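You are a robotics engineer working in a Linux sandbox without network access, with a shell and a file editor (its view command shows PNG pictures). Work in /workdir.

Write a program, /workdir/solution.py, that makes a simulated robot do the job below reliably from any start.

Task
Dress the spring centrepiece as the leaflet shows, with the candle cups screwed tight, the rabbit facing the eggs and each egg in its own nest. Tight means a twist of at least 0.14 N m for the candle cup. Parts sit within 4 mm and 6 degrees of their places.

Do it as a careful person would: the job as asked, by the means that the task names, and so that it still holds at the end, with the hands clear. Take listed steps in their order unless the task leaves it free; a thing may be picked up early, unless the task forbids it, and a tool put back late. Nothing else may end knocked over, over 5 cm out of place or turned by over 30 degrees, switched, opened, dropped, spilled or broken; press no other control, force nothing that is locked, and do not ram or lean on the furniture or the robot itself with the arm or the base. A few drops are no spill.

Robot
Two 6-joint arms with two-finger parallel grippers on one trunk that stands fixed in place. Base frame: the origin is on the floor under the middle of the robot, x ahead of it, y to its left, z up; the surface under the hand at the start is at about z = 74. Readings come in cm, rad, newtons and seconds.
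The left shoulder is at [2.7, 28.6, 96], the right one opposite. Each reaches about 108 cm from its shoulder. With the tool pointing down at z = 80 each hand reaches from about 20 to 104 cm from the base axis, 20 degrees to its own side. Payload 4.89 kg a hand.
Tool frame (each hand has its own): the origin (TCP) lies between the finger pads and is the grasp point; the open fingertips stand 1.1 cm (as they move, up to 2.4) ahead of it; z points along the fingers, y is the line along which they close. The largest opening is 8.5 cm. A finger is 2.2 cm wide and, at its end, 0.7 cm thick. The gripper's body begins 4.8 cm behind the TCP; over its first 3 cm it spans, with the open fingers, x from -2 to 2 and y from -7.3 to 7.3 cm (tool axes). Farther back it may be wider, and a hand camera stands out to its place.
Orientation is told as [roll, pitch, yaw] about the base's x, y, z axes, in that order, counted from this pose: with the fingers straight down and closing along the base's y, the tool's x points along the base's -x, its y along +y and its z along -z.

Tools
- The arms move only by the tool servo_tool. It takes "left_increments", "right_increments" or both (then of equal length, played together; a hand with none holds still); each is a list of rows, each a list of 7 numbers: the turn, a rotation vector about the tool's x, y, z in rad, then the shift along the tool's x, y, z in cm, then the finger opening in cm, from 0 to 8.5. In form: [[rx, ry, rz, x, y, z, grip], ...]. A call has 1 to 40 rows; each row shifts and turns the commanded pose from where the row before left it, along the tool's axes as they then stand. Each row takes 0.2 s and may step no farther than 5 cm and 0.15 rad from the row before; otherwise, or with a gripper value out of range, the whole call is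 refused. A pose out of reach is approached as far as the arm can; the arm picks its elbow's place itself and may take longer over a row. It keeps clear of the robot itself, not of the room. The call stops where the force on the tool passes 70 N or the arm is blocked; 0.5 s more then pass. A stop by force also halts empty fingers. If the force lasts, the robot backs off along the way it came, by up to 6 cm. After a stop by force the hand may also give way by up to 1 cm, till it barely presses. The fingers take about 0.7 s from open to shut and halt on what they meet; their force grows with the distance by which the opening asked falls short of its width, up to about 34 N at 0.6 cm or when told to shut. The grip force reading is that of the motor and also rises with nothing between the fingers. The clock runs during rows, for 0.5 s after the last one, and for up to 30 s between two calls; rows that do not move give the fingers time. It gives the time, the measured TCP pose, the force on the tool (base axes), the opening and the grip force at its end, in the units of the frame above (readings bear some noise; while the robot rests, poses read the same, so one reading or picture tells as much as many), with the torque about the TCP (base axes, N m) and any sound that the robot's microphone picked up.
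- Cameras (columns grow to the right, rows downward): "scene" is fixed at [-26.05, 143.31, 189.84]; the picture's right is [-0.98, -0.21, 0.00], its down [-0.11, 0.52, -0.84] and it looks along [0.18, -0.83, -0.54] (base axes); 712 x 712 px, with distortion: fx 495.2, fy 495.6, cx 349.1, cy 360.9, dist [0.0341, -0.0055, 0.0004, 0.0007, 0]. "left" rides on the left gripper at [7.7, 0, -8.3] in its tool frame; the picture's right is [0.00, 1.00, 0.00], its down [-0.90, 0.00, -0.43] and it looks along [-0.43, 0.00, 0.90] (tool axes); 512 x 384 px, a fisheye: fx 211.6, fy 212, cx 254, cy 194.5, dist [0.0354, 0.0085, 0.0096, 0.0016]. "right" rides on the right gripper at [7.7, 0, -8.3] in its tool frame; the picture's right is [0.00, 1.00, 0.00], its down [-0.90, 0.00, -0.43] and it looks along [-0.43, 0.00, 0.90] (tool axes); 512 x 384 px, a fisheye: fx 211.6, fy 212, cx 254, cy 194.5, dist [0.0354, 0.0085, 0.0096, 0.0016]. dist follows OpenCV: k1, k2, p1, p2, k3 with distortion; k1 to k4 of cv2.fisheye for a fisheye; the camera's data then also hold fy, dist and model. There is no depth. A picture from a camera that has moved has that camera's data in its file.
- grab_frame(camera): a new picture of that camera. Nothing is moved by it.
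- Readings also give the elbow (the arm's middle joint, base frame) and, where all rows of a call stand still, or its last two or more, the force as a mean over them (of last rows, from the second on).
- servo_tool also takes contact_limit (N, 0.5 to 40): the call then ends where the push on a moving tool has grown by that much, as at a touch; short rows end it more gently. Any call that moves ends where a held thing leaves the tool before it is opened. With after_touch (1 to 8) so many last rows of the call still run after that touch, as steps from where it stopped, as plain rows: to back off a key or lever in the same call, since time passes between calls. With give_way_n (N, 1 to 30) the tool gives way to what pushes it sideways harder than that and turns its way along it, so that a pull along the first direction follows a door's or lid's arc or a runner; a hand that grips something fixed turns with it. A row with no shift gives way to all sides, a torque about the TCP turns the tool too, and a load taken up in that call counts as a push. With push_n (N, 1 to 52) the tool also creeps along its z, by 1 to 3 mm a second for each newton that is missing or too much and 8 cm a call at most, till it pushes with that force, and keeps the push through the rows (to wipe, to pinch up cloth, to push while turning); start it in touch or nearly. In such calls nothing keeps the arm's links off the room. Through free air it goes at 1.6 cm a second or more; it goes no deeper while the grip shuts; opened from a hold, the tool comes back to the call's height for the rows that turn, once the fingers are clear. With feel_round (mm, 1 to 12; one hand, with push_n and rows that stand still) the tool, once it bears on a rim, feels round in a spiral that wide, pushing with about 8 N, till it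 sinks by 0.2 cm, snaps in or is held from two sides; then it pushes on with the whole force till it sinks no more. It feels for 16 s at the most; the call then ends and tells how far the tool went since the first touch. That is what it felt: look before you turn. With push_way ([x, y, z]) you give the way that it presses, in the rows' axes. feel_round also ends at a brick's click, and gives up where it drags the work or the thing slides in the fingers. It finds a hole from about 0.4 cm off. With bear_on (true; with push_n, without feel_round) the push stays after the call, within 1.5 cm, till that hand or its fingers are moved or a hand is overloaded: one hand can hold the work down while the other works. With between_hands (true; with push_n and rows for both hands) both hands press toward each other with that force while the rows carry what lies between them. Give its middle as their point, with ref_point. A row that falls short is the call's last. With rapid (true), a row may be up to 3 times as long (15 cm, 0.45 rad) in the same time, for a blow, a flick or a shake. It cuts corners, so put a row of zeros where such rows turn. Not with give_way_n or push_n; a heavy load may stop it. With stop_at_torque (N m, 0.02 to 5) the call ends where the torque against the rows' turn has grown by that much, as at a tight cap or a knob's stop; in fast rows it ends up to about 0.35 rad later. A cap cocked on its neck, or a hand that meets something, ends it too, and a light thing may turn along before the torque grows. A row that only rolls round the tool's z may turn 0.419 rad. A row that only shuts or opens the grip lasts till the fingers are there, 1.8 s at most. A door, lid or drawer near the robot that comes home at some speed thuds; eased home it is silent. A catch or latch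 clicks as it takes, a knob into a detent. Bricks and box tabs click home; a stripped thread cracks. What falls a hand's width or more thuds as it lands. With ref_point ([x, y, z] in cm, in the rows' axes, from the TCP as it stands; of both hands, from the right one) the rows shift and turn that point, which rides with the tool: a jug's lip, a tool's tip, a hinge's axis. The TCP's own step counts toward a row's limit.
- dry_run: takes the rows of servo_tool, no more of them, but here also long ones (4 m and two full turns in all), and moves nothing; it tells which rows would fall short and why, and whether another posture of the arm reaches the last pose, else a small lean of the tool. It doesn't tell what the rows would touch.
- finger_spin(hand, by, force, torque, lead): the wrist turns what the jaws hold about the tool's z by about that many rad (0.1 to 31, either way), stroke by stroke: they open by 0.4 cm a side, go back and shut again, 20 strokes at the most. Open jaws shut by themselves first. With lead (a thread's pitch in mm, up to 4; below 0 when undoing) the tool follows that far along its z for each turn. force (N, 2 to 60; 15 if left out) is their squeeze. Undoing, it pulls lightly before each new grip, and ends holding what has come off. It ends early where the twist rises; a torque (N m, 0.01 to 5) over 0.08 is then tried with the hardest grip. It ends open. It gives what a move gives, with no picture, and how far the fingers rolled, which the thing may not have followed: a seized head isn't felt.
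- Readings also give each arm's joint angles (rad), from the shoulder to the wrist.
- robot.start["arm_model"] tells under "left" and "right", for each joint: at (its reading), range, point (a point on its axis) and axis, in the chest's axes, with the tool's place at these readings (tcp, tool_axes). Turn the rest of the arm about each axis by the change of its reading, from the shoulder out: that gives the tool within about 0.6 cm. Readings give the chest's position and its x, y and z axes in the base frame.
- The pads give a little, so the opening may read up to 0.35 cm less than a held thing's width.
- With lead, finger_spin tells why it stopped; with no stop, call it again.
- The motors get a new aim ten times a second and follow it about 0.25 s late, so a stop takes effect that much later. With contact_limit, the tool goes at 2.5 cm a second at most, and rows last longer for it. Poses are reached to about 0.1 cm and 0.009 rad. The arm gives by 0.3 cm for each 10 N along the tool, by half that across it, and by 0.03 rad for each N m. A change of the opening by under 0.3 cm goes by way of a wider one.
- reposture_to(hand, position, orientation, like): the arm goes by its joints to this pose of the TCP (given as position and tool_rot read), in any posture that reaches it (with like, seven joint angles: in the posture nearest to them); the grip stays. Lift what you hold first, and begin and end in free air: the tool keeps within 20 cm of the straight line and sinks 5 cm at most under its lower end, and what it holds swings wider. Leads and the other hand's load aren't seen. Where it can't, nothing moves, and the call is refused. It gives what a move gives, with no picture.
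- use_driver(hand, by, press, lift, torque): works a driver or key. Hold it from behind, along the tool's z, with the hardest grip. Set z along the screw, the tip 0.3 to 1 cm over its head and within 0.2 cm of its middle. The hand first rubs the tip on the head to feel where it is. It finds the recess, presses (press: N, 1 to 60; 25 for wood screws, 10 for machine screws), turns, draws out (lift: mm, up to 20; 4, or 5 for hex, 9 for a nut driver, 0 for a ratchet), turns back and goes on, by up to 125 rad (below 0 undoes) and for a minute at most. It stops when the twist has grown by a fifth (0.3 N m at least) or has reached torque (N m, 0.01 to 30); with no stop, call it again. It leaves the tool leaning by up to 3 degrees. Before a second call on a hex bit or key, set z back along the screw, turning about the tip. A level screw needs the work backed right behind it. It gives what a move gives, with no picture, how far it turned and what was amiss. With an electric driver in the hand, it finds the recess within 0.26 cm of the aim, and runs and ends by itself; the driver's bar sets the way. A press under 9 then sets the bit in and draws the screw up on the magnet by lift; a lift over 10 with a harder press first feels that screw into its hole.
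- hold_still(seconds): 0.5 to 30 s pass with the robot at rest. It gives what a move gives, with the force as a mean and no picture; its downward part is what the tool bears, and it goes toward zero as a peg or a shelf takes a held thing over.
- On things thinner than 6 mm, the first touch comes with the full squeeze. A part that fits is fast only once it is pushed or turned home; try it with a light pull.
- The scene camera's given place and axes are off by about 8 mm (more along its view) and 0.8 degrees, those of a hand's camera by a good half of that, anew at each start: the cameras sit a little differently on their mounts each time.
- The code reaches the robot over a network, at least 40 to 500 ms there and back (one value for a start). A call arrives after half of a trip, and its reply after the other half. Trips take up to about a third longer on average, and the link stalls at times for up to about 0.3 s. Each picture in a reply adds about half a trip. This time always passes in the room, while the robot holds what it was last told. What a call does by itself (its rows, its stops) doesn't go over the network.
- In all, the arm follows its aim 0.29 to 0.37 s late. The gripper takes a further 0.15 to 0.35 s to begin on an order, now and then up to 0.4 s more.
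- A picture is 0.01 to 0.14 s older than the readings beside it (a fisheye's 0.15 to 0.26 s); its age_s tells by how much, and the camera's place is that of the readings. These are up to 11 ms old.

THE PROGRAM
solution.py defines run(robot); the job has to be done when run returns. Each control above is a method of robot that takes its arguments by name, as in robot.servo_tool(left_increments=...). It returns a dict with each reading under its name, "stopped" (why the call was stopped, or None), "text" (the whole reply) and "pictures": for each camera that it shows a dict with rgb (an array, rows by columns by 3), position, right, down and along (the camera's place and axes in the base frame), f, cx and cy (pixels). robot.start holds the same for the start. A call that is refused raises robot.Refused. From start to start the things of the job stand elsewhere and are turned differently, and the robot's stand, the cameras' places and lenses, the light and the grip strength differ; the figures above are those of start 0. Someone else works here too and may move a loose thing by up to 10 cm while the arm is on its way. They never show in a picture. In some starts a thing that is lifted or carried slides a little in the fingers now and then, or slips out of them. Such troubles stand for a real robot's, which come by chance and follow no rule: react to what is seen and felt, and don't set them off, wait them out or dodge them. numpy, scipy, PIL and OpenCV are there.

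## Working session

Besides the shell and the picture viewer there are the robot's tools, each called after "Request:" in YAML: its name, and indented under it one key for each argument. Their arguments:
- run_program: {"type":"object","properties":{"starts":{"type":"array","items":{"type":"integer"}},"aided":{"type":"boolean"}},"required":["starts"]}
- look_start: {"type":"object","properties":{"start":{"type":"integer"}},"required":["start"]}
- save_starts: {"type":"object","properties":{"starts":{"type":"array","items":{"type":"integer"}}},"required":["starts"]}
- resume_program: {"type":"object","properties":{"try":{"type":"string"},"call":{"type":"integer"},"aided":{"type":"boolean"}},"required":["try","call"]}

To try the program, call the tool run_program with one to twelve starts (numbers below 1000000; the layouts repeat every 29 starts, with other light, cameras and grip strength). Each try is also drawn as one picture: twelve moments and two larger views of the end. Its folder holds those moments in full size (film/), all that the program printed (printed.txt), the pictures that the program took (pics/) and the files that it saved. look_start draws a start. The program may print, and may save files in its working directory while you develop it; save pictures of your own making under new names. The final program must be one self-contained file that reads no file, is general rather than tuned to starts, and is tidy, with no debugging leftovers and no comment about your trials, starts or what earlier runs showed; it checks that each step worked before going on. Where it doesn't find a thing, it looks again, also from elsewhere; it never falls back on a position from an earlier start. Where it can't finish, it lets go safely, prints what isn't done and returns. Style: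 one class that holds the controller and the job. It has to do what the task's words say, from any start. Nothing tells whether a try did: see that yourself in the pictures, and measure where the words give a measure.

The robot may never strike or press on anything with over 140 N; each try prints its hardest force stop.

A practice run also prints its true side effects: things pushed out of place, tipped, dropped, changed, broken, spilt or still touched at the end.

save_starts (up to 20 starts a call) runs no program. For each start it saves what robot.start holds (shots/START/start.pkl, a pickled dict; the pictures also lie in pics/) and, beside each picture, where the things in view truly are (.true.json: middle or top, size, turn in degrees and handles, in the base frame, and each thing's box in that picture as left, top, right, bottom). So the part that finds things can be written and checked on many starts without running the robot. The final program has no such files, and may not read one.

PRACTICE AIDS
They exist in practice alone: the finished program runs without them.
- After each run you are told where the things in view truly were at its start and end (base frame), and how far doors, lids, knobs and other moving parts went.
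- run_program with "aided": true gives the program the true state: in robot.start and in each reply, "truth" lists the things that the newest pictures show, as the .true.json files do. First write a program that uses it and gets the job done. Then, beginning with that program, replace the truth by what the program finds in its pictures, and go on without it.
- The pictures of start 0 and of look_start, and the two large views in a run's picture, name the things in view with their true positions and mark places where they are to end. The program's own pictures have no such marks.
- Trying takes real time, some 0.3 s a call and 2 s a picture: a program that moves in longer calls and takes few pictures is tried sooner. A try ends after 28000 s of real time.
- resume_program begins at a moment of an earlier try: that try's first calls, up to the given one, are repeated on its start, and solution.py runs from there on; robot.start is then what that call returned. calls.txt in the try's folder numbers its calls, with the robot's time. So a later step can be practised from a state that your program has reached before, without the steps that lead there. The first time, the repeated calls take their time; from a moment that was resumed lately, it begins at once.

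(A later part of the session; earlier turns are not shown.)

```bash
cd /workdir && ls runs | tail -20 && python dev/odd.py runs/026_start* | head -150
```

```text
024_start120
024_start126
025_start130
025_start133
025_start137
025_start144
025_start148
025_start150
025_start151
025_start152
025_start153
025_start154
025_start156
025_start157
026_start0
026_start13
026_start15
026_start16
026_start18
026_start2
===== runs/026_start0
     [50 75] DROP by laying from lean 0 right 4.819203943326152
     [64 118] lose candle cup [ 62.02 -11.94 77.68]
     [75 138] SEARCH candle cup [ 60.02 -11.93 77. ] (array([ 64.45, -12.32, 76.2 ]), 0)
     [75 138] DROP setup impossible 0.002128264196802623
     [75 138] DROP setup done
===== runs/026_start13
     [50 70] DROP by laying from lean 0 right 4.825532647611313
     [62 104] held 0.95/0.9 [ 0.16 -0.36 -0.88] [-3.5 -1.2 -2.6] bed [0.01 0.03]
     [71 124] lose candle cup [55.5 -8.34 76.94]
     [82 142] SEARCH candle cup [55.51 -6.34 77.01] (array([ 53.97, -12.17, 76.15]), 53)
     [82 142] DROP setup impossible 52.73675682926852
     [82 142] DROP setup done
[82 142] PLAN candle cup [ 55.18 -10.91 74.82] lean 53 right [ 2.4 -7.8 3.33] cost 1.8 tilt 23 30 room 1.7 2.0
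     [104 186] inspect candle cup FAILED 0.96/1.7 [-1.33 1.64 -0.23] [-43.6 -33.4 -0. ]
     [114 203] inspect candle cup FAILED 0.94/2.1 [-1.29 1.59 -0.31] [-47.6 -36.2 0. ]
     [114 203] TROUBLE fill RuntimeError("the candle cup doesn't sit right")
===== runs/026_start15
     [50 81] DROP by laying from lean 0 left 5.485760025270135
     [64 127] lose candle cup [51.6 8. 77.49]
     [74 154] SEARCH candle cup [50.18 6.59 76.96] (array([53.51, 10.92, 76.16]), 0)
     [74 154] DROP setup impossible 0.0005977287528967931
     [74 154] DROP setup done
===== runs/026_start16
     [50 74] DROP by laying from lean 0 left 23.607255334997383
     [62 107] held 0.82/0.8 [ 0.28 0.38 -0.46] [ 3. 0.3 -0.6] bed [-0.01 0.05]
     [65 114] lose candle cup [47.53 40.45 77.1 ]
     [74 133] SEARCH candle cup [47.53 38.46 76.99] (array([46.62, 42.94, 76.18]), 0)
     [74 133] DROP setup impossible 0.001551536000235144
     [74 133] DROP setup done
===== runs/026_start18
     [51 85] DROP setup impossible 0.0018995886124858188
     [51 85] DROP setup done
[51 85] PLAN candle cup [45.71 22.6 73.93] lean 0 left [ 2.4 -7.8 3.33] cost 0.8 tilt 0 0 room 2.0 2.0
     [69 129] inspect candle cup FAILED 0.87/1.9 [-0.01 0. -0.16] [-1. 6.8 0. ]
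===== runs/026_start2
     [50 80] DROP by laying from lean 0 left 22.370646658721178
     [64 124] lose candle cup [46.03 23.74 77.64]
     [74 143] SEARCH candle cup [46.02 25.75 76.98] (array([45.73, 20.44, 76.18]), 0)
     [74 143] DROP setup impossible 0.0029718515310635553
     [74 143] DROP setup done
[74 143] PLAN candle cup [45.73 20.44 73.98] lean 0 left [ 2.4 -7.8 3.33] cost 0.9 tilt 0 0 room 2.0 2.0
     [82 162] TROUBLE fill RuntimeError('the fingers missed the candle cup')
[82 162] PLAN candle cup [45.72 20.45 73.98] lean 0 right [ 2.4 -7.8 3.33] cost 0.9 tilt 0 0 room 2.0 2.0
     [86 174] lose candle cup [45.72 20.45 73.98]
     [97 192] SEARCH candle cup [45.72 20.45 76.98] (array([43.49, 26.13, 76.19]), 0)
     [97 192] near 0.13 [-2.23 5.68 0. ] [-0. -0. 0.] AGAIN
```

```bash
cd /workdir && cat dev/x_cup.py && cat dev/mk.sh && cat dev/hooks.py && wc -l src/*
```

```text
class Capsizer(Dev):
    laid=False
    def move_to(self,thing,axes_list,lo):
        for _ in range(4):
            if thing.pose is None: self.look_for(thing)
            picks=self.rate(thing,thing.pose); opts=[]
            for number,rests in zip(range(2),self.resting_places(thing)):
                spot=carried(self.bed@rests[0].pose,CUP.middle)
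                for axes in axes_list:
                    pose=frame([*(spot-axes@CUP.middle)[:2],self.height-(CUP.corners@axes[2]).min()],axes)
                    rest=Record(kind=CUP,pose=inv(self.bed)@pose,mouth=pose[2,3]-self.height)
                    p=match_grasps(picks,self.rate(thing,pose)); p.place=rest; opts.append(p)
            p=min(opts,key=lambda p:p.cost)
            if p.cost==np.inf: say(self.at(),'DROP setup impossible',np.degrees(lean(thing.pose))); return
            p.hold=CUP.holds[p.number]; say(self.at(),'DROP by laying from lean %.0f'%np.degrees(lean(thing.pose)),p.hand,p.cost)
            tool=self.approach(thing,p)
            if tool is not None:
                self.pick(thing,p,tool); self.put(p.place,p.put); self.lose(thing); return
    def fill(self,place):
        if place is not self.places[0]: raise KeyboardInterrupt
        if not self.laid:
            self.laid=True; thing=self.choose(place); ys=[yawed(k*np.pi/4) for k in range(8)]
            self.move_to(thing,[y@turn([0,t,0]) for y in ys for t in (2.0,)],0)
            self.look_for(thing)
            if lean(thing.pose)<3: self.move_to(thing,[y@turn([0,2.75,0]) for y in ys],0)
            say(self.at(),'DROP setup done')
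        super().fill(place)
def run(robot):
    d=Capsizer(robot)
    try: d.run()
    except KeyboardInterrupt: print('limit',[p.done for p in d.places[:2]])
    except Exception: traceback.print_exc(); say(traceback.format_exc())
    finally:
        _sheet(); print(d.at(),'cpu %.0f'%time.process_time())
LIMIT=900
#!/bin/bash
cd /workdir
if [ "$1" = final ]; then cat src/*.py > solution.py; else cat src/*.py dev/hooks.py $1 > solution.py; fi
python -m py_compile solution.py && wc -l solution.py


# ================================================================ development only
import pickle, time, traceback, resource
np.set_printoptions(precision=2, suppress=True, linewidth=200)
_log = open('log.txt', 'w'); _crops = []; _records = []
def say(*a): print(*a, file=_log, flush=True)
def _crop(v, kind, pose, label, size=150):
    c=carried(pose,kind.middle); e=v.pose[:3,3]; l=unit(c-e); half=kind.radius+1.2
    r=unit(np.cross(l,UP+[.01,0,0])); dn=np.cross(l,r)
    g=grid(*[np.linspace(-half,half,size)]*2); im=np.ascontiguousarray(sample(v.rgb,project(v,c+g[...,:1]*dn+g[...,1:]*r)))
    pts,n=outline(kind,pose,e,.3); q=e+(pts-e)*(np.linalg.norm(c-e)/((pts-e)@l))[:,None]-c
    for a in q: cv2.circle(im,(int(round((a@r/half+1)*(size-1)/2)),int(round((a@dn/half+1)*(size-1)/2))),0,(0,255,255),-1)
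    cv2.putText(im,label,(1,10),0,.36,(255,255,0),1); _crops.append(im)
def _sheet():
    for k in range(0,len(_crops),70):
        ims=_crops[k:k+70]
        while len(ims)%10: ims.append(ims[0]*0)
        cv2.imwrite(f'sheet{k//70}.jpg',np.vstack([np.hstack(ims[i:i+10]) for i in range(0,len(ims),10)])[...,::-1])
    pickle.dump(_records,open('records.pkl','wb'))
_fit=fit; _last=[None]
def fit(*a,**k):
    _last[0]=_fit(*a,**k); return _last[0]
def _err(kind,pose,goal):
    i=aligned(kind,pose,goal); return '%s %s'%(carried(pose,kind.core)-carried(i,kind.core),np.round(np.degrees(turn_vector(pose[:3,:3]@i[:3,:3].T)),1))
class Dev(Centrepiece):
    n=0
    def at(self): return '[%d %.0f]'%(self.n,self.reading['t'])
    def call(self,name,**k):
        self.n+=1
        try: return super().call(name,**k)
        except self.robot.Refused as e: say(self.at(),'REFUSED',name,e); raise
        finally:
            r=self.reading; o={a:b for a,b in k.items() if 'incr' not in a and a not in('seconds','push_way')}
            h=k.get('hand') or ('left' if 'left_increments' in k else 'right')
            snd=[l for l in r.get('text','').split('\n') if 'sound' in l.lower() or 'heard' in l.lower()]
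            if (r['stopped'] and not ('contact_limit' in o and o['contact_limit']==4 and 'as much as was asked' in r['stopped'])) or name=='finger_spin' or 'push_n' in o or snd:
                say(self.at(),'  ',name,h,o,r['stopped'],r[h+'_wrist_force'],r[h+'_width'],r.get('fingers rolled') if name=='finger_spin' else '',self.tool(h)[:3,3],snd or '')
    def play(self,hand,poses,**o):
        r=super().play(hand,poses,**o)
        if not o and gap(self.tool(hand),poses[-1])>1:
            say(self.at(),'SHORT',hand,poses[-1][:3,3],poses[-1][:3,2],self.tool(hand)[:3,3],self.tool(hand)[:3,2],self.reading[hand+'_joint angles'],self.tool(OTHER[hand])[:3,3],self.reading['text'][:400].replace('\n',' | '))
            pickle.dump((hand,poses,dict(self.aim)),open('short%d.pkl'%self.n,'wb'))
        return r
    def look(self,*hands):
        vs=super().look(*hands)
        for v in vs:
            self.n+=1; v.n=self.n
            _records.append(dict(n=self.n,aim=dict(self.aim),grip=dict(self.grip),table=self.table,hand=v.hand,pose=v.pose,grippers=v.grippers,bed=self.bed,mount=self.mounts[v.hand],things=[(t.kind.name,t.pose) for t in self.known()],held=self.held and self.held.thing.kind.name))
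        return vs
    def get_bearings(self):
        super().get_bearings()
        say(self.at(),'bed',self.bed[:3,3],'%.2f'%np.degrees(heading(self.bed)),'missing',[t.kind.name for t in self.things if t.pose is None],'cpu %.0f'%time.process_time())
        for t in self.things:
            if t.pose is not None: _crop(t.views[0],t.kind,t.pose,t.kind.name)
    def find_missing(self,views,fallen,near=None):
        m=[t for t in self.things if t.pose is None]; super().find_missing(views,fallen,near)
        if fallen:
            for t in m:
                say(self.at(),'SEARCH',t.kind.name,near,None if t.pose is None else (carried(t.pose,t.kind.core),round(np.degrees(lean(t.pose)))))
                if t.pose is not None: _crop(t.views[0],t.kind,t.pose,'%d found'%self.n)
    def plan(self,thing,place):
        p=super().plan(thing,place); tl=lambda T:np.degrees(np.arccos(min(1,-T[2,2])))
        say(self.at(),'PLAN',thing.kind.name,thing.pose[:3,3],'lean %.0f'%np.degrees(lean(thing.pose)),p.hand,'RELAY' if p.place is not place else '',p.place.pose[:3,3],'cost %.1f tilt %.0f %.0f room %.1f %.1f'%(p.cost,tl(p.pick.tool),tl((p.put or p.pick).tool),p.pick.room,(p.put or p.pick).room),'cpu %.0f'%time.process_time())
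        return p
    def approach(self,thing,plan):
        b=thing.pose; look=self.look; seen=[]
        self.look=lambda *h:(seen.extend(look(*h)),seen[-len(h):])[1]
        try: r=super().approach(thing,plan)
        finally: del self.look
        say(self.at(),'  near %.2f'%_last[0].score,None if thing.pose is None else _err(thing.kind,thing.pose,b),'' if r is not None else 'AGAIN')
        _crop(seen[0],thing.kind,thing.pose if len(seen)==1 else b,'%d near'%seen[0].n)
        return r
    def pick(self,thing,plan,tool):
        super().pick(thing,plan,tool); say(self.at(),'  width',self.held.width,self.reading[plan.hand+'_width'])
    def hand_over(self,place):
        say(self.at(),'  HAND OVER from',self.held.hand); self.note=''; r=super().hand_over(place); say(self.at(),'  HAND OVER done',self.held.width,self.reading['left_wrist_force'],self.reading['right_wrist_force']); return r
    def follow_bed(self,views):
        b=self.bed; super().follow_bed(views)
        self.note='bed %s %s'%((inv(b)@self.bed)[:2,3],'LOST' if self.bed_lost else '')
    def check_neighbours(self,thing,views):
        r=super().check_neighbours(thing,views)
        if not r: say(self.at(),'  NEIGHBOUR moved')
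        return r
    def attempt(self,step,*a):
        r=super().attempt(step,*a)
        if r is not None: say(self.at(),'TROUBLE',step.__name__,repr(r))
        return r
    def review(self):
        say(self.at(),'REVIEW'); super().review()
    def lose(self,thing):
        say(self.at(),'  lose',thing.kind.name,thing.pose[:3,3]); super().lose(thing)
    def fit_held(self,views):
        t=self.held.thing; b=t.pose; f=super().fit_held(views)
        say(self.at(),'  held %.2f/%.1f'%(f.score,f.shown),_err(t.kind,t.pose,b),self.note)
        for v in views: _crop(v,t.kind,t.pose,'%d held %.2f'%(v.n,f.score))
        return f
    def lower(self,place,tool,feel):
        t=self.held.thing; h=self.held.hand; r=super().lower(place,tool,feel)
        say(self.at(),'  lower',r if r else 'FAILED',(inv(self.bed)@t.pose)[:3,3]-place.pose[:3,3],self.reading[h+'_wrist_force'])
        return r
    def measure(self,thing,place,views):
        f=super().measure(thing,place,views)
        say(self.at(),'  inspect',thing.kind.name,f.good if f.good else 'FAILED','%.2f/%.1f'%(f.score,f.shown),_err(thing.kind,f.pose,self.bed@place.pose))
        for v in views[:1 if thing.place and f.good else 2]: _crop(v,thing.kind,f.pose,'%d in %.2f'%(getattr(v,'n',0),f.score))
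        return f
    def fill(self,place):
        if LIMIT and self.n>LIMIT: raise KeyboardInterrupt
        super().fill(place)
def run(robot):
    d=Dev(robot)
    try: PREPARE(d); d.run()
    except KeyboardInterrupt: print('limit')
    except Exception: traceback.print_exc(); say(traceback.format_exc())
    finally:
        _sheet(); print(d.at(),'cpu %.0f mem %d'%(time.process_time(),resource.getrusage(0).ru_maxrss/1024))
LIMIT=1100
PREPARE=lambda d:None
  120 src/a_head.py
   26 src/b_shapes.py
  149 src/b_things.py
  175 src/c_cam.py
  158 src/d_fit.py
  167 src/e_find.py
   57 src/f_arm.py
  201 src/g_room.py
  724 src/s_job.py
 1777 total
```

```bash
cd /workdir && sed -n 1,380p src/s_job.py
```

```text
# ---------------------------------------------------------------- the job

# Camera stations of the left hand from the bed's middle (mirrored for the right): ahead, aside, up, yaw and pitch.
WIDE_LOOKS = [(-8, 40, 30, 0, 0), (12, 36, 28, 0, -0.2), (4, 20, 29, -1.57, 0), (-10, 12, 30, 0, 0)]
CLOSE_LOOKS = [(-2, 6, 16, -1.2, 0), (1, 2, 18, 0, 0.2), (-2, -4, 16, 1.2, 0), (-7, 0, 16, 0, -0.4)]
LAST_LOOKS = [(-2, 14, 24, -1.0, 0), (-6, 8, 24, 0, -0.2), (-2, -2, 24, 1.0, 0)]
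OPEN = 8.5
HOVER = 2.6
# A candle's end that is more mottled than this has the wick.
WICK = 0.021
# The cups' thread: its pitch in mm, its length in rad, the height of a cup's foot at its end and the twist in N m.
PITCH, THREAD, SCREWED_DOWN, TIGHT = 1.2, 18.5, 2.95, 0.2


class Centrepiece:
    """Drives both arms and dresses the centrepiece. A step that goes wrong raises RuntimeError and is tried again."""

    def __init__(self, robot):
        self.robot = robot
        self.reading = dict(robot.start)
        self.arms = {hand: arm_geometry(robot.start, hand) for hand in HANDS}
        self.aim = {hand: self.tool(hand) for hand in HANDS}
        self.grip = dict.fromkeys(HANDS, OPEN)
        self.mounts, self.casts = {}, dict.fromkeys(HANDS, np.zeros(3))
        for hand in HANDS:
            picture = robot.start["pictures"][hand]
            camera = frame(picture["position"], np.transpose([picture[axis] for axis in ("right", "down", "along")]))
            self.mounts[hand] = inv(self.tool(hand)) @ camera
        self.height = 74.0
        self.bed = self.table = self.held = self.origin = None
        self.bed_lost = False
        self.solids = [solid(np.eye(4), [20, -200, 0], [200, 200, self.height + 11])]
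        self.leaflet = Record(kind=LEAFLET, pose=None)
        self.things = [Record(kind=kind, pose=None, last=None, views=[], place=None, fresh=False, misses=[])
                       for kind, count in STOCK for _ in range(count)]
        self.places = [Record(kind=kind, pose=frame([a, b, kind.seat], yawed(yaw)), mouth=kind.mouth, done=False)
                       for kind, a, b, yaw in STEPS]

    # ------------------------------------------------------------ moving

    def tool(self, hand):
        axes = Rotation.from_euler("xyz", self.reading[hand + "_tool_rot"]).as_matrix()
        return frame(self.reading[hand + "_position"], axes @ DOWN)

    def call(self, name, **arguments):
        """Use one of the robot's controls, and draw the remembered aims toward where the hands really are."""
        self.reading.update(getattr(self.robot, name)(**arguments))
        for hand in HANDS:
            aim, tool = self.aim[hand], self.tool(hand)
            trust = 1.0 if gap(aim, tool) > 0.2 or twist(aim, tool) > 0.03 else 0.3
            error = inv(aim) @ tool
            self.aim[hand] = nudged(aim, trust * np.r_[error[:3, 3], turn_vector(error[:3, :3])])
        if self.held:
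            self.held.thing.pose = self.tool(self.held.hand) @ self.held.pose
            if self.reading[self.held.hand + "_width"] < self.held.width - min(1.0, 0.5 * self.held.width):
                thing, self.held = self.held.thing, None
                self.lose(thing)
                raise RuntimeError(f"the {thing.kind.name} slipped out of the fingers")
        return self.reading["stopped"]

    def play(self, hand, poses, **options):
        """Send a hand through these poses; tells why it was stopped, if it was."""
        for first in range(0, len(poses), 40):
            part = poses[first:first + 40]
            steps = [inv(a) @ b for a, b in zip([self.aim[hand]] + part, part)]
            rows = [np.r_[turn_vector(step[:3, :3]), step[:3, 3], self.grip[hand]].tolist() for step in steps]
            self.aim[hand] = part[-1]
            if self.call("servo_tool", **{hand + "_increments": rows}, **options):
                break
        return self.reading["stopped"]

    def line(self, hand, corners, step):
        """Poses from the hand's aim through these corners, with a pause at each so that it isn't cut."""
        poses = []
        for a, b in zip([self.aim[hand]] + corners, corners):
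            if gap(a, b) > 0.01 or twist(a, b) > 0.001:
                poses += poses[-1:] + between(self.arms[hand], a, b, step)
        return poses or corners[-1:]

    def go(self, hand, corners, step=3.0):
        """Move through free air, and make sure of having arrived."""
        stopped = self.play(hand, self.line(hand, corners, step))
        if stopped or gap(self.tool(hand), corners[-1]) > 1.0:
            self.call("hold_still", seconds=1.0)
            raise RuntimeError(f"the {hand} hand didn't get where it was sent ({stopped or 'it fell short'})")

    def set_grip(self, hand, opening):
        self.grip[hand] = float(opening)
        self.play(hand, [self.aim[hand]])

    def known(self, without=None):
        return [thing for thing in [self.leaflet] + self.things if thing.pose is not None and thing is not without]

    def scene(self, without=None):
        bed = [] if self.bed is None else [solid(self.bed, [-10.3, -18.3, 0], [10.3, 18.3, BED_TOP])]
        return Record(tree=cKDTree(np.vstack([as_blockers(self.known(without))[:, :3], -UP])), solids=self.solids + bed)

    def bulk(self, hand):
        """Spheres for a hand and for what it holds, in its tool frame."""
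        if self.held and self.held.hand == hand:
            cloud = carried(self.held.pose, self.held.thing.kind.cloud[::2])
            return np.vstack([hand_spheres(self.held.width), np.c_[cloud, np.zeros(len(cloud))]])
        return hand_spheres(max(self.grip[hand], self.reading[hand + "_width"]))

    def body(self, hand, poses=None):
        """Spheres for a whole arm at these tool poses, or as it stands."""
        return arm_spheres(self.arms[hand], np.array([self.aim[hand]] if poses is None else poses), self.bulk(hand))

    def arm_is_clear(self, hand, tool, thing):
        return room(self.scene(thing), arm_spheres(self.arms[hand], tool[None], NOTHING))[0] > 0.5

    def route(self, hand, target, others=NOTHING):
        """A load is carried low; an empty hand stays above anything that may have been put in its way."""
        load = self.held.thing if self.held and self.held.hand == hand else None
        return find_route(self.arms[hand], self.scene(load), self.bulk(hand), self.aim[hand], target,
                          self.height + (0 if load else 14.5), others)

    def travel(self, hand, target, then=()):
        """Go to a pose clear of everything; the other hand makes way, also for the poses that are to follow."""
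        other = OTHER[hand]
        busy = self.held and self.held.hand == other
        corners = self.route(hand, target, self.body(other) if busy else NOTHING)
        if corners is None:
            raise RuntimeError(f"no free way for the {hand} hand")
        if not busy:
            self.make_way(other, self.body(hand, self.line(hand, corners, 4.0) + list(then)))
        self.go(hand, corners, 2.2 if self.held and not busy else 3.5)

    def make_way(self, hand, spheres):
        """Take a hand out of the way of these spheres, no farther than needed."""
        if apart(self.body(hand), spheres)[0] > 4:
            return
        side, scene = SIDE[hand], self.scene()
        spots = [shifted(self.aim[hand], [-back, side * out, up]) for back, out, up in block([0, 10], [12, 24], [4, 12])]
        spots += [pointing([x, side * y, 108]) for x, y in ((40, 45), (40, 60), (26, 68))]
        for spot in sorted(spots, key=lambda spot: gap(spot, self.aim[hand])):
            body = self.body(hand, [spot])
            if posture(self.arms[hand], spot).fine and room(scene, body)[0] > 3 and apart(body, spheres)[0] > 5:
                corners = self.route(hand, spot, self.body(OTHER[hand]))
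                if corners:
                    return self.go(hand, corners, 3.5)
        raise RuntimeError(f"the {hand} hand can't make way")

    # ------------------------------------------------------------ looking

    def view(self, picture, hand, grippers):
        return make_view(picture, hand, self.mounts[hand], self.casts[hand], grippers)

    def look(self, *hands):
        self.call("hold_still", seconds=0.5)
        grippers = {hand: (self.tool(hand), self.reading[hand + "_width"]) for hand in HANDS}
        return [self.view(self.robot.grab_frame(camera=hand)["pictures"][hand], hand, grippers) for hand in hands]

    def tour(self, stations, offset=0.0):
        """Pictures by each hand from these stations round the bed."""
        views = []
        for hand in HANDS:
            self.grip[hand], side = OPEN, SIDE[hand]
            for ahead, aside, up, yaw, pitch in stations:
                place = self.bed[:3, 3] + [ahead - abs(offset), side * (aside + offset), up]
                self.travel(hand, within_reach(self.arms[hand], pointing(place, side * yaw, pitch)))
                views += self.look(hand)
        return views

    def spot_bed(self, views):
        """The bed's pose from these pictures, or else from other places."""
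        for x, y, hand in itertools.product((55, 68), (12, -5), HANDS):
            sightings = [rings for rings in (find_bed(view, self.height) for view in views) if rings]
            if sightings:
                return max(sightings, key=lambda rings: len(rings.numbers)).bed
            self.travel(hand, pointing([x, SIDE[hand] * y, self.height + 31]))
            views = self.look(hand)
        raise RuntimeError("the bed wasn't found")

    def calibrate_cameras(self):
        """Calibrate both cameras on the bed's rings; gives the pictures that were taken for it."""
        grippers = {hand: (self.tool(hand), OPEN) for hand in HANDS}
        views = [self.view(self.robot.start["pictures"][hand], hand, grippers) for hand in HANDS]
        for offset in (0.0, 2.0, -2.0):
            self.bed = self.spot_bed(views)
            self.leaflet.pose = frame(self.bed[:3, 3] + [12, 0, 0])
            views, mounts, bed = self.tour(WIDE_LOOKS + CLOSE_LOOKS, offset), self.mounts, self.bed
            for reach, turning in ((2.1, 0.036), (0.45, 0.0)):
                mounts, bed, counts = calibrate(views, mounts, bed, reach, turning)
                self.casts = {hand: np.median([view.cast for view in views if view.hand == hand], 0) for hand in HANDS}
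                views = [make_view(view.picture, view.hand, mounts[view.hand], self.casts[view.hand], view.grippers)
                         for view in views]
            if min(counts) >= 30:
                self.mounts, self.bed = mounts, bed
                return views
            views = self.look_round(self.bed[:3, 3])
        raise RuntimeError("the cameras don't show the bed's rings well enough")

    def get_bearings(self):
        """Find the bed, the table, the leaflet and all that lies about."""
        views = self.calibrate_cameras()
        self.height = self.bed[2, 3]
        views = [view for view in views if view.tool[2, 3] > self.height + 22]
        self.table = find_table(views, self.height)
        if self.table is None:
            raise RuntimeError("the table wasn't found")
        self.leaflet.pose = find_leaflet(views, self.bed).pose
        self.find_missing(views, fallen=False)
        self.solids = furniture(self.table) + racks(self.known(), self.height)
        if any(thing.pose is None for thing in self.things if thing.kind.holds):
            self.find_missing(self.tour(WIDE_LOOKS, 5.0), fallen=True)
            self.solids = furniture(self.table) + racks(self.known(), self.height)

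    def find_missing(self, views, fallen, near=None):
        """Search these pictures for the things whose whereabouts aren't known, over the table or near a point."""
        (front, right, _), (back, left, _) = self.table
        spots = block(np.arange(front, back, 0.7), np.arange(right, left, 0.7), self.height + np.arange(1, 7.5))
        behind = carried(inv(self.leaflet.pose), spots)
        spots = spots[(behind[:, 0] < -1) | (np.abs(behind[:, 1]) > 22)]
        if near is not None:
            spots = spots[np.linalg.norm((spots - near)[:, :2], axis=1) < 20]
        on_bed = (np.abs(carried(inv(self.bed), spots)[:, :2]) < [11, 19]).all(1)
        for region in (spots[~on_bed], spots[on_bed & fallen & (spots[:, 2] > self.height + BED_TOP)]):
            proof = evidence(views, region) if len(region) else None
            for kind, _ in STOCK:
                missing = [thing for thing in self.things if thing.kind is kind and thing.pose is None]
                if missing and proof:
                    colour = proof(lambda view: likeness(view, kind.tints[:1]) * over_table(view, self.table, self.leaflet.pose))
                    fits = search(kind, len(missing), fallen or kind is BALL, views, region, colour / 255, self.height,
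                                  self.known())
                    for thing, found in zip(missing, fits):
                        thing.pose, thing.views = found.pose, found.views[:2]

    def lose(self, thing):
        """Note that a thing isn't where it was thought to be."""
        if thing.place:
            thing.place.done = False
        thing.last, thing.pose, thing.place = carried(thing.pose, thing.kind.core), None, None

    def stations(self, point, rises, distances):
        """The hands and their poses in free air from which a camera is aimed at a point."""
        scene, options = self.scene(), []
        for hand in HANDS:
            self.grip[hand] = OPEN
            poses = outlooks(self.mounts[hand], point, rises, distances)
            poses = poses[posture(self.arms[hand], poses).fine]
            options += [(hand, pose) for pose in poses[room(scene, self.body(hand, poses)) > 3]] if len(poses) else []
        return options

    def look_round(self, point):
        """Three pictures of a point from above, each from as far from the others as the hands can get."""
        options, views = self.stations(point, (0.95, 1.2), (28,)), []
        for _ in options[:3]:
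            hand, pose = max(options, key=lambda option: min(
                [25] + [gap(option[1] @ self.mounts[option[0]], view.pose) for view in views])
                - 0.15 * gap(option[1], self.aim[option[0]]) - 2 * twist(option[1], self.aim[option[0]]))
            self.travel(hand, pose)
            views += self.look(hand)
        return views

    def look_for(self, thing):
        """Search for a thing round the spot where it was last, and then all over the table."""
        thing.fresh = True
        if thing.pose is None and thing.last is not None:
            point, thing.last = np.r_[thing.last[:2], self.height + 3], None
            self.find_missing(self.look_round(point), True, point)
        for offset in (0.0, 7.0):
            if thing.pose is None:
                self.find_missing(self.tour(WIDE_LOOKS, offset), True)
        if thing.pose is None:
            raise LookupError(f"the {thing.kind.name} wasn't found")

    def wick_mark(self, thing, pose):
        """How mottled the top of a fallen candle looks if this is its pose; undecided if no camera can see it."""
        top, blockers, axis = candle_top(thing.kind, pose), as_blockers(self.known(thing)), pose[:3, 2]

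        def sight(station):
            eye = (station[1] @ self.mounts[station[0]])[:3, 3]
            return facing(eye, top, axis) * (not hidden(eye, top, blockers).any())

        best = max(self.stations(top.mean(0), (0.55, 0.75, 0.95), (20, 26)), key=sight, default=None)
        if best is None or sight(best) < 0.018:
            return WICK
        self.travel(*best)
        view, = self.look(best[0])
        return min(mottle(view, top + by * axis) for by in np.arange(-1.5, 1.6, 0.25))

    def watch(self, hand, then, seen=()):
        """Bring a hand's camera to where it best shows how the other one holds its thing; tells whether it went.

        If the thing has been seen already, the hand goes only to a place that would show much more.
        """
        thing, holder = self.held.thing, OTHER[hand]
        self.grip[hand] = OPEN
        point = carried(thing.pose, thing.kind.middle * 0.7)
        poses = np.concatenate([[self.aim[hand]], outlooks(self.mounts[hand], point, (0.55, 0.75, 0.95), (25, 31, 40))])
        poses = poses[posture(self.arms[hand], poses).fine]
        body, holding = self.body(hand, poses), self.body(holder, [self.aim[holder], *then])
        poses = poses[(room(self.scene(thing), body) > 3) & (apart(body, holding) > 4)]
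        blockers = np.vstack([as_blockers(self.known(thing)),
                              arm_spheres(self.arms[holder], self.aim[holder], hand_spheres(self.held.width))])
        cameras = [view.pose for view in seen] or [self.aim[holder] @ self.mounts[holder]]
        so_far = sum(insight(thing.kind, thing.pose, camera[:3, 3], blockers) for camera in cameras)
        options = []
        for pose in poses:
            camera, fingers = pose @ self.mounts[hand], posed(pose, hand_spheres(OPEN))
            left = doubt(so_far + insight(thing.kind, thing.pose, camera[:3, 3], np.vstack([blockers, fingers])))
            if not seen or left < doubt(so_far) - 0.045 and gap(pose, self.aim[hand]) > 3:
                options.append((12 * left + 8 * (1 - unit(point - camera[:3, 3]) @ camera[:3, 2])
                                + 0.004 * gap(pose, self.aim[hand]) + 0.1 * twist(pose, self.aim[hand]), pose))
        for _, pose in sorted(options, key=lambda option: option[0])[:12]:
            corners = self.route(hand, pose, self.body(holder))
            if corners:
                self.go(hand, corners, 3.5)
                return True
        return False

    def follow_bed(self, views):
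        """Keep track of small shifts of the bed by the rings that are still in sight, and notice if it has gone."""
        blockers, sightings, expected = as_blockers(self.known()), [], 0
        rims = [carried(self.bed, lathe([(radius + 0.4, BED_TOP)], 6) + [a, b, 0]) for a, b, radius in RINGS]
        for view in views:
            eye = view.pose[:3, 3]
            clear = np.array([facing(eye, rim, UP) > 0.012 and sees(view, rim).all() and not hidden(eye, rim, blockers).any()
                              for rim in rims])
            rings = find_rings(view, self.bed, 0.45, 0.0)
            keep = clear[rings.numbers]
            sightings.append((view, Record(numbers=np.array(rings.numbers, int)[keep], pixels=rings.pixels[keep])))
            expected += clear.sum()
        count = sum(len(rings.numbers) for _, rings in sightings)
        self.bed_lost = expected >= 10 and count < 0.25 * expected
        if count >= 4 and not self.bed_lost:
            moved = lambda p: nudged(self.bed, [p[0], p[1], 0, 0, 0, p[2] / 12])
            errors = lambda p: np.concatenate([10 * p] + [ring_errors(view, rings, moved(p)) for view, rings in sightings])
            self.move_bed(moved(least_squares(errors, np.zeros(3), loss="soft_l1", f_scale=0.5).x))

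    def move_bed(self, pose):
        for thing in self.things:
            if thing.place:
                thing.pose = pose @ inv(self.bed) @ thing.pose
        self.bed = pose

    def fit_held(self, views):
        """See how the held thing really sits in the fingers."""
        thing, tool = self.held.thing, self.tool(self.held.hand)
        kind, blockers = thing.kind, as_blockers(self.known(thing))
        fitted = lambda pose, tilting: fit(kind, pose, views, [0.6, 0.3, 0.6] + [tilting] * 3, blockers, axes=tool[:3, :3])
        found = fitted(thing.pose, 0.15)
        slips = block([0.3, 1.0, 1.8, 2.7], [0], [0])
        if found.score < 0.6:
            slips = block([-0.8, 0.3, 1.0, 1.8, 2.7], [0, -0.25, 0.25, -0.55, 0.55], spins(kind))
        starts = [shifted(nudged(tool, [0, 0, 0, 0, angle, 0]) @ nudged(self.held.pose, [0, 0, 0, 0, 0, spin]), -down * UP)
                  for down, angle, spin in slips]
        slid = max((fitted(pose, 0.15) for pose in starts), key=lambda found: found.merit)
        if slid.score > 0.5 and slid.merit > 1.25 * max(found.merit, 0) + 2:
            found = fitted(slid.pose, 0.15)
        upright = frame(found.pose[:3, 3], thing.pose[:3, :3])
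        if twist(aligned(kind, found.pose, upright), found.pose) < kind.wobble:
            found = fitted(upright, 0.002)
        if found.score > 0.4:
            thing.pose, self.held.pose = found.pose, inv(tool) @ found.pose
        return found

    def measure(self, thing, place, views):
        """Fit a thing in its place, and judge whether it sits there as it should."""
        kind, goal, blockers = thing.kind, self.bed @ place.pose, as_blockers(self.known(thing))
        fitted = lambda pose: fit(kind, pose, views, [1, 1, 0.5, 0.1, 0.1, 0.2], blockers, self.height + place.mouth)
        found = fitted(goal)
        if found.score < 0.75 and not kind.racked:
            starts = [recognise(kind, carried(goal, kind.core), True, views, self.height, blockers).pose]
            starts += [nudged(goal, [x, y, 0.6, 0.22 * y, -0.22 * x, spin])
                       for x, y, _ in lathe([(0.7, 0)], 6) for spin in spins(kind)]
            tipped = max(map(fitted, starts), key=lambda found: found.merit)
            found = fitted(tipped.pose) if tipped.merit > 1.25 * max(found.merit, 0) + 2 else found
        ideal = aligned(kind, found.pose, goal)
        off = np.linalg.norm(carried(found.pose, kind.core) - carried(ideal, kind.core))
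        limits = kind.play * (1.3 if thing.place else 1.0)
        found.good = found.score > 0.45 and (limits > [off, twist(found.pose, ideal)]).all()
        return found

    def inspect(self, thing, place, views):
        """Whether a thing sits in its place, with a second look in doubt; if it doesn't, note where it is."""
        found = self.measure(thing, place, views)
        if not found.good:
            found = self.measure(thing, place, self.look_round(carried(self.bed @ place.pose, thing.kind.core)))
```

```bash
cd /workdir && sed -n 380,730p src/s_job.py
```

```text
            found = self.measure(thing, place, self.look_round(carried(self.bed @ place.pose, thing.kind.core)))
        if found.good:
            thing.pose, thing.views = self.bed @ place.pose, []
        elif found.score > 0.45:
            thing.pose, thing.views, thing.place, place.done = found.pose, found.views[:2], None, False
        else:
            self.lose(thing)
        return found.good

    def check_neighbours(self, thing, views):
        """Whether the loose things round a thing are still where they were; any that has been moved is looked for."""
        near = [other for other in self.things if other is not thing and other.pose is not None
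                and not other.place and not other.fresh and gap(other.pose, thing.pose) < 30]
        moved = [other for other in near if is_absent(other.kind, other.pose, views, as_blockers(self.known(other)),
                                                      floor_for(other.kind, other.pose, self.height))]
        for other in moved:
            self.lose(other)
        for other in moved:
            self.attempt(self.look_for, other)
        return not moved

    # ------------------------------------------------------------ planning

    def rate(self, thing, pose):
        """The grasps for a thing at this pose; a hand and a hold that have gone wrong with it cost more."""
        rated = rate_grasps(self.arms, self.scene(thing), thing.kind, pose, thing.kind.holds)
        for key, grasp in rated.items():
            grasp.cost += 0.8 * thing.misses.count(key) ** 2 + 0.3 * sum(hand == key[0] for hand, _ in thing.misses)
        return rated

    def choose(self, place):
        """The thing that lies in this place's way, or else the one that leaves the easiest work for the other places."""
        loose = [thing for thing in self.things if thing.kind is place.kind and not thing.place]
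        for thing in loose:
            if thing.pose is None and thing.last is not None:
                self.attempt(self.look_for, thing)
        if all(thing.pose is None for thing in loose):
            self.look_for(loose[0])
        loose = [thing for thing in loose if thing.pose is not None]
        wanted = carried(self.bed @ place.pose, place.kind.cloud)
        distance = lambda thing: cdist(carried(thing.pose, place.kind.cloud), wanted).min()
        nearest = min(loose, key=distance)
        if len(loose) == 1 or distance(nearest) < 0.8:
            return nearest
        places = [place] + [other for other in self.places if other.kind is place.kind and not other.done and other is not place]
        picks = [self.rate(thing, thing.pose) for thing in loose]
        puts = [self.rate(nearest, self.bed @ other.pose) for other in places[:len(loose)]]
        least = lambda rated: min([grasp.cost for grasp in rated.values()], default=100)
        costs = np.array([[min(match_grasps(pick, put).cost, least(pick) + least(put) + 7) for pick in picks]
                          for put in puts])
        costs[0] *= 1.2
        return loose[linear_sum_assignment(costs)[1][0]]

    def resting_places(self, thing):
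        """For each of some free spots, nearest first: the ways to put a thing down there for a while."""
        kind = thing.kind
        if kind is FENCE:
            yield [place for place in self.places if place.kind is kind and not place.done]
            return
        (front, right, _), (back, left, _) = self.table
        spots = block(np.arange(front + 8, back - 8, 2), np.arange(right + 8, left - 8, 2), [self.height + 2])
        scene = self.scene(thing)
        scene.solids = scene.solids[1:]
        free = room(scene, np.c_[spots, np.zeros(len(spots))][:, None], enough=10.0)
        way = np.linalg.norm(spots - thing.pose[:3, 3], axis=1) + 0.7 * np.linalg.norm(spots - self.bed[:3, 3], axis=1)
        cost = np.where(free > kind.radius + 1, way + 1.5 * (10 - free) ** 2, np.inf)
        ways = [axes for axes in postures(kind, True)[::3] if abs(axes[2, 2]) < 0.2 or axes[2, 2] > 0.99 and not kind.racked]
        for _ in range(8):
            if cost.min() == np.inf:
                return
            spot, places = spots[cost.argmin()], []
            cost[np.linalg.norm(spots - spot, axis=1) < 9] = np.inf
            for axes in ways:
                pose = frame([*(spot - axes @ kind.middle)[:2], self.height - (kind.corners @ axes[2]).min()], axes)
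                places.append(Record(kind=kind, pose=inv(self.bed) @ pose, mouth=pose[2, 3] - self.height))
            yield places

    def plan(self, thing, place):
        """How to take a thing to its place: in one go, by way of a spot that suits better, or from hand to hand."""
        picks, puts = self.rate(thing, thing.pose), self.rate(thing, self.bed @ place.pose)
        best = match_grasps(picks, puts)
        best.place = place
        if best.cost > 7.5 and picks and puts:
            for number, rests in enumerate(self.resting_places(thing)):
                for rest in (rest for rest in rests if not is_alike(thing.kind, thing.pose, self.bed @ rest.pose)):
                    rated = self.rate(thing, self.bed @ rest.pose)
                    first = match_grasps(picks, rated)
                    first.place, first.cost = rest, first.cost + onward_cost(thing.kind, rated, puts) + 1.5
                    best = first if first.cost < best.cost else best
                if number >= 1 and best.cost < 14:
                    break
        if best.cost == np.inf and picks and thing.kind is FENCE:
            takers = {hand for hand, _ in puts}
            hand, number = min(picks, key=lambda key: picks[key].cost + 5 * (OTHER[key[0]] not in takers))
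            best = Record(hand=hand, number=number, pick=picks[hand, number], put=None, place=place, cost=0.0)
        if best.cost == np.inf:
            self.lose(thing)
            raise LookupError(f"no grasp takes the {thing.kind.name} to its place")
        best.hold = thing.kind.holds[best.number]
        return best

    # ------------------------------------------------------------ handling

    def approach(self, thing, plan):
        """Bring the hand before a thing and look: the tool pose for the grasp, or None if it needs a new plan."""
        hand, kind, before = plan.hand, thing.kind, thing.pose
        self.grip[hand] = min(OPEN, plan.hold.opening + np.clip(plan.pick.room - 0.6, 0, 1.0))
        self.travel(hand, backed(plan.pick.tool, 7), [plan.pick.tool])
        views, blockers = self.look(hand), as_blockers(self.known(thing))
        found = refit(kind, before, views, self.height, blockers)
        if not self.check_neighbours(thing, views):
            return None
        if found.score < 0.45 or np.linalg.norm(carried(found.pose, kind.core) - carried(before, kind.core)) > 1.0:
            self.lose(thing)
            self.look_for(thing)
            return None
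        both = refit(kind, found.pose, views + thing.views, self.height, blockers, 0.3)
        thing.pose = both.pose if both.score > found.score - 0.15 else found.pose
        tool = aligned(kind, before, thing.pose) @ inv(before) @ plan.pick.tool
        close = gap(tool, plan.pick.tool) < 0.3 + 0.5 * max(plan.pick.room, 0)
        return tool if close and self.arm_is_clear(hand, tool, thing) else None

    def seize(self, thing, hand, hold, tool):
        """Go down over a thing, shut the fingers and make sure by their opening that they hold it."""
        opening = self.grip[hand]
        self.play(hand, self.line(hand, [backed(tool, 6), tool], 0.5), contact_limit=6)
        if gap(self.tool(hand), tool) < 0.45:
            self.set_grip(hand, 0)
            width = self.reading[hand + "_width"]
            if abs(width - hold.width) < 0.35 + 0.15 * hold.width:
                pose = inv(self.tool(hand)) @ thing.pose
                pose[1, 3] -= carried(pose, hold.point)[1]
                return Record(hand=hand, thing=thing, pose=pose, width=width, opening=hold.opening)
            self.set_grip(hand, opening)
        self.go(hand, [backed(self.aim[hand], 7)], 1.5)
        raise RuntimeError(f"the fingers missed the {thing.kind.name}")

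    def pick(self, thing, plan, tool):
        """Take a thing up, noting the place that it leaves."""
        in_hole = thing.kind.racked and lean(thing.pose) < 0.15
        self.origin = Record(kind=thing.kind, pose=inv(self.bed) @ thing.pose,
                             mouth=thing.pose[2, 3] - self.height + (2 if in_hole else 0))
        self.held = self.seize(thing, plan.hand, plan.hold, tool)
        for other in self.things:
            other.fresh = False
        self.go(plan.hand, [shifted(self.aim[plan.hand], 2.2 * UP)], 0.6)

    def hand_over(self, place):
        """Pass a fence that lay flat to the other hand, which takes it by its top; gives its grasp for the place."""
        thing, giver, taker = self.held.thing, self.held.hand, OTHER[self.held.hand]
        meeting = find_meeting(self.arms, self.scene(thing), self.held, self.height)
        if meeting is None:
            raise RuntimeError("the hands have no room to pass the fence")
        self.travel(giver, meeting.offer)
        self.watch(taker, [])
        self.fit_held(self.look(*HANDS))
        self.grip[taker] = meeting.hold.opening + 0.6
        self.travel(taker, backed(thing.pose @ meeting.grasp, 7))
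        self.fit_held(self.look(*HANDS))
        self.release(1.0, self.seize(thing, taker, meeting.hold, thing.pose @ meeting.grasp))
        grasp = self.rate_held(place)
        if grasp is None:
            raise RuntimeError(f"the {taker} hand doesn't reach the fence's place")
        return grasp

    def rate_held(self, place):
        """The best tool pose that puts the held thing in this place, as it now sits in the fingers."""
        held = self.held
        hold = Record(tool=inv(held.pose), opening=held.opening, cost=0.0)
        rated = rate_grasps({held.hand: self.arms[held.hand]}, self.scene(held.thing), place.kind, self.bed @ place.pose, [hold])
        return rated.get((held.hand, 0))

    def lower(self, place, tool, touches):
        """Let the held thing down into its place, feeling round wider after each earlier touch; tells if it went in."""
        hand, thing = self.held.hand, self.held.thing
        depth = place.mouth - place.pose[2, 3]
        high = lambda: thing.pose[2, 3] - self.height - place.pose[2, 3]
        press = lambda **options: self.play(hand, [self.aim[hand]] * 4, push_n=8, push_way=(-self.aim[hand][2, :3]).tolist(),
                                            **options)
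        way = self.line(hand, [shifted(tool, UP * (depth + 0.8)), shifted(tool, -0.7 * UP)], 0.3)
        if "blocked" in (self.play(hand, way, contact_limit=4) or ""):
            raise RuntimeError(f"the {hand} arm was blocked")
        if touches and max(0.3, depth - 0.45) < high() < depth + 0.9:
            press(feel_round=2.5 + 0.5 * touches)
        if 0.3 < high() < depth - 0.45:
            press(give_way_n=2)
        aside = np.linalg.norm((thing.pose - self.bed @ place.pose)[:2, 3])
        return high() < max(0.35, depth - 0.6) and aside < 0.7 if depth else high() < 0.8

    def put(self, place, grasp):
        """Carry the held thing over a place, look at it there with both cameras, set it in and let go."""
        hand, thing = self.held.hand, self.held.thing
        rise = UP * (place.mouth - place.pose[2, 3] + HOVER)
        tool, touches = grasp.tool, 0
        self.travel(hand, shifted(tool, rise), [tool, backed(tool, 7)])
        self.watch(OTHER[hand], [tool, backed(tool, 7)])
        for _ in range(6):
            views = self.look(*HANDS)
            self.follow_bed(views)
            if self.bed_lost and place is not self.origin:
                raise RuntimeError("the bed isn't where it was")
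            if self.watch(OTHER[hand], [tool, backed(tool, 7)], views):
                views += self.look(OTHER[hand])
            self.fit_held(views)
            before, tool = tool, aligned(thing.kind, thing.pose, self.bed @ place.pose) @ inv(self.held.pose)
            if gap(tool, before) > 0.8 or twist(tool, before) > 0.12 or not self.arm_is_clear(hand, tool, thing):
                grasp = self.rate_held(place)
                if grasp is None:
                    raise RuntimeError(f"the {thing.kind.name} has slid too far in the fingers")
                tool = grasp.tool
                self.travel(hand, shifted(tool, rise), [tool, backed(tool, 7)])
                self.watch(OTHER[hand], [tool, backed(tool, 7)])
            elif self.lower(place, tool, touches):
                return self.release(grasp.room)
            else:
                touches += 1
                self.go(hand, [shifted(tool, rise)], 0.6)
        raise RuntimeError(f"the {thing.kind.name} didn't go into its place")

    def release(self, spare, taken_over=None):
        """Open the holding fingers, wider if there is room to spare, and draw them back."""
        held, self.held = self.held, taken_over
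        self.set_grip(held.hand, min(OPEN, held.opening + np.clip(spare - 0.6, 0, 1.0)))
        self.go(held.hand, [backed(self.aim[held.hand], 7)], 1.2)

    def put_back(self):
        """Put the held thing back where it was, or else on a free spot."""
        for place in itertools.chain([self.origin], *self.resting_places(self.held.thing)):
            grasp = self.rate_held(place)
            if grasp:
                return self.put(place, grasp)

    def let_go(self):
        """Lower the held thing onto whatever is beneath it, and open the fingers."""
        thing, hand = self.held.thing, self.held.hand
        foot = carried(thing.pose, thing.kind.corners)[:, 2].min()
        self.play(hand, self.line(hand, [shifted(self.aim[hand], UP * (self.height - foot))], 0.4), contact_limit=4)
        self.lose(thing)
        self.release(0.0)

    def spin(self, hand, by):
        """Turn what is between the fingers; tells how far they rolled and whether the twist reached TIGHT."""
        stopped = self.call("finger_spin", hand=hand, by=by, force=15, torque=TIGHT, lead=np.copysign(PITCH, by))
        return abs(self.reading["fingers rolled"]), "torque" in (stopped or "")

    def tighten(self, thing, place):
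        """Screw a cup down on its stud; if it binds before the end of the thread, undo it and begin again."""
        upright = [hold for hold in CUP.holds if hold.tool[2, 2] < -0.999][:1]
        rated = rate_grasps(self.arms, self.scene(thing), CUP, self.bed @ place.pose, upright)
        if not rated:
            raise RuntimeError("no hand reaches the candle cup from straight above")
        (hand, _), grasp = min(rated.items(), key=lambda item: item[1].cost + 0.02 * gap(item[1].tool, self.aim[item[0][0]]))
        self.grip[hand] = 6.5
        self.travel(hand, backed(grasp.tool, 5), [nudged(grasp.tool, [0, 0, 0, 0, 0, k * np.pi / 4]) for k in range(8)])
        self.play(hand, self.line(hand, [grasp.tool], 0.5), contact_limit=6)
        turned = 0.0
        for _ in range(4):
            rolled, tight = self.spin(hand, 24)
            turned += rolled
            if tight and turned > 0.6 * THREAD:
                place.pose = shifted(place.pose, UP * (SCREWED_DOWN - place.pose[2, 3]))
                thing.pose, thing.place, place.done = self.bed @ place.pose, place, True
            elif tight:
                self.spin(hand, -THREAD)
                turned = 0.0
            if place.done or turned > 2.5 * THREAD:
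                break
        self.set_grip(hand, 6.5)
        self.go(hand, [shifted(self.aim[hand], 7 * UP)], 1.2)
        if not place.done:
            raise RuntimeError("the candle cup didn't screw down tight")

    # ------------------------------------------------------------ the work

    def attempt(self, step, *arguments):
        """Do a step; if it goes wrong, say why and give the trouble."""
        try:
            step(*arguments)
        except (RuntimeError, LookupError, ValueError, self.robot.Refused) as trouble:
            print(f"Trouble: {trouble}.")
            return trouble
        return None

    def fill(self, place):
        """One attempt to bring the right thing a step nearer to its place."""
        if self.bed_lost:
            self.move_bed(self.spot_bed(self.look_round(self.bed[:3, 3])))
            self.bed_lost = False
        thing = self.choose(place)
        if thing.kind.tints == ["wax"] and lean(thing.pose) > 0.6:
            thing.pose = max(thing.pose, end_for_end(thing.kind, thing.pose), key=lambda pose: self.wick_mark(thing, pose))
        plan = self.plan(thing, place)
        try:
            tool = self.approach(thing, plan)
            if tool is None:
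                return
            self.pick(thing, plan, tool)
            self.put(plan.place, plan.put or self.hand_over(place))
        except (RuntimeError, self.robot.Refused):
            thing.misses.append((plan.hand, plan.number))
            raise
        views = self.look(*HANDS)
        self.follow_bed(views)
        if plan.place is not place:
            found = refit(thing.kind, thing.pose, views, self.height, as_blockers(self.known(thing)), 1.6)
            thing.pose, thing.views = found.pose, views
        elif not self.inspect(thing, place, views):
            raise RuntimeError(f"the {thing.kind.name} doesn't sit right")
        elif thing.kind is CUP:
            self.tighten(thing, place)
        else:
            thing.place, place.done = place, True

    def dress(self):
        """Fill the open places in the leaflet's order; a candle waits for its cup."""
        for number, place in enumerate(self.places):
            patience = 10 * all(other.done for other in self.places[:number] if gap(other.pose, place.pose) < 2.5)
            while patience > 0 and not place.done:
                patience -= 5 if isinstance(self.attempt(self.fill, place), LookupError) else 1
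                for step in (self.put_back, self.let_go):
                    if self.held:
                        self.attempt(step)

    def review(self):
        """Look the work over, and open any place again whose thing no longer sits in it."""
        views = self.tour(LAST_LOOKS)
        for thing in self.things:
            if thing.place and thing.kind is not CUP:
                self.inspect(thing, thing.place, best_views(views, carried(thing.pose, thing.kind.core), 4))

    def run(self):
        if self.attempt(self.get_bearings) is None:
            for _ in range(3):
                self.dress()
                self.attempt(self.review)
                if all(place.done for place in self.places):
                    break
        for hand in HANDS:
            self.attempt(self.travel, hand, pointing([42, SIDE[hand] * 42, 108]))
        left = [place.kind.name for place in self.places if not place.done]
        print("Not done: " + ", ".join(left) + "." if left else "The centrepiece is dressed.")


def run(robot):
    Centrepiece(robot).run()
```

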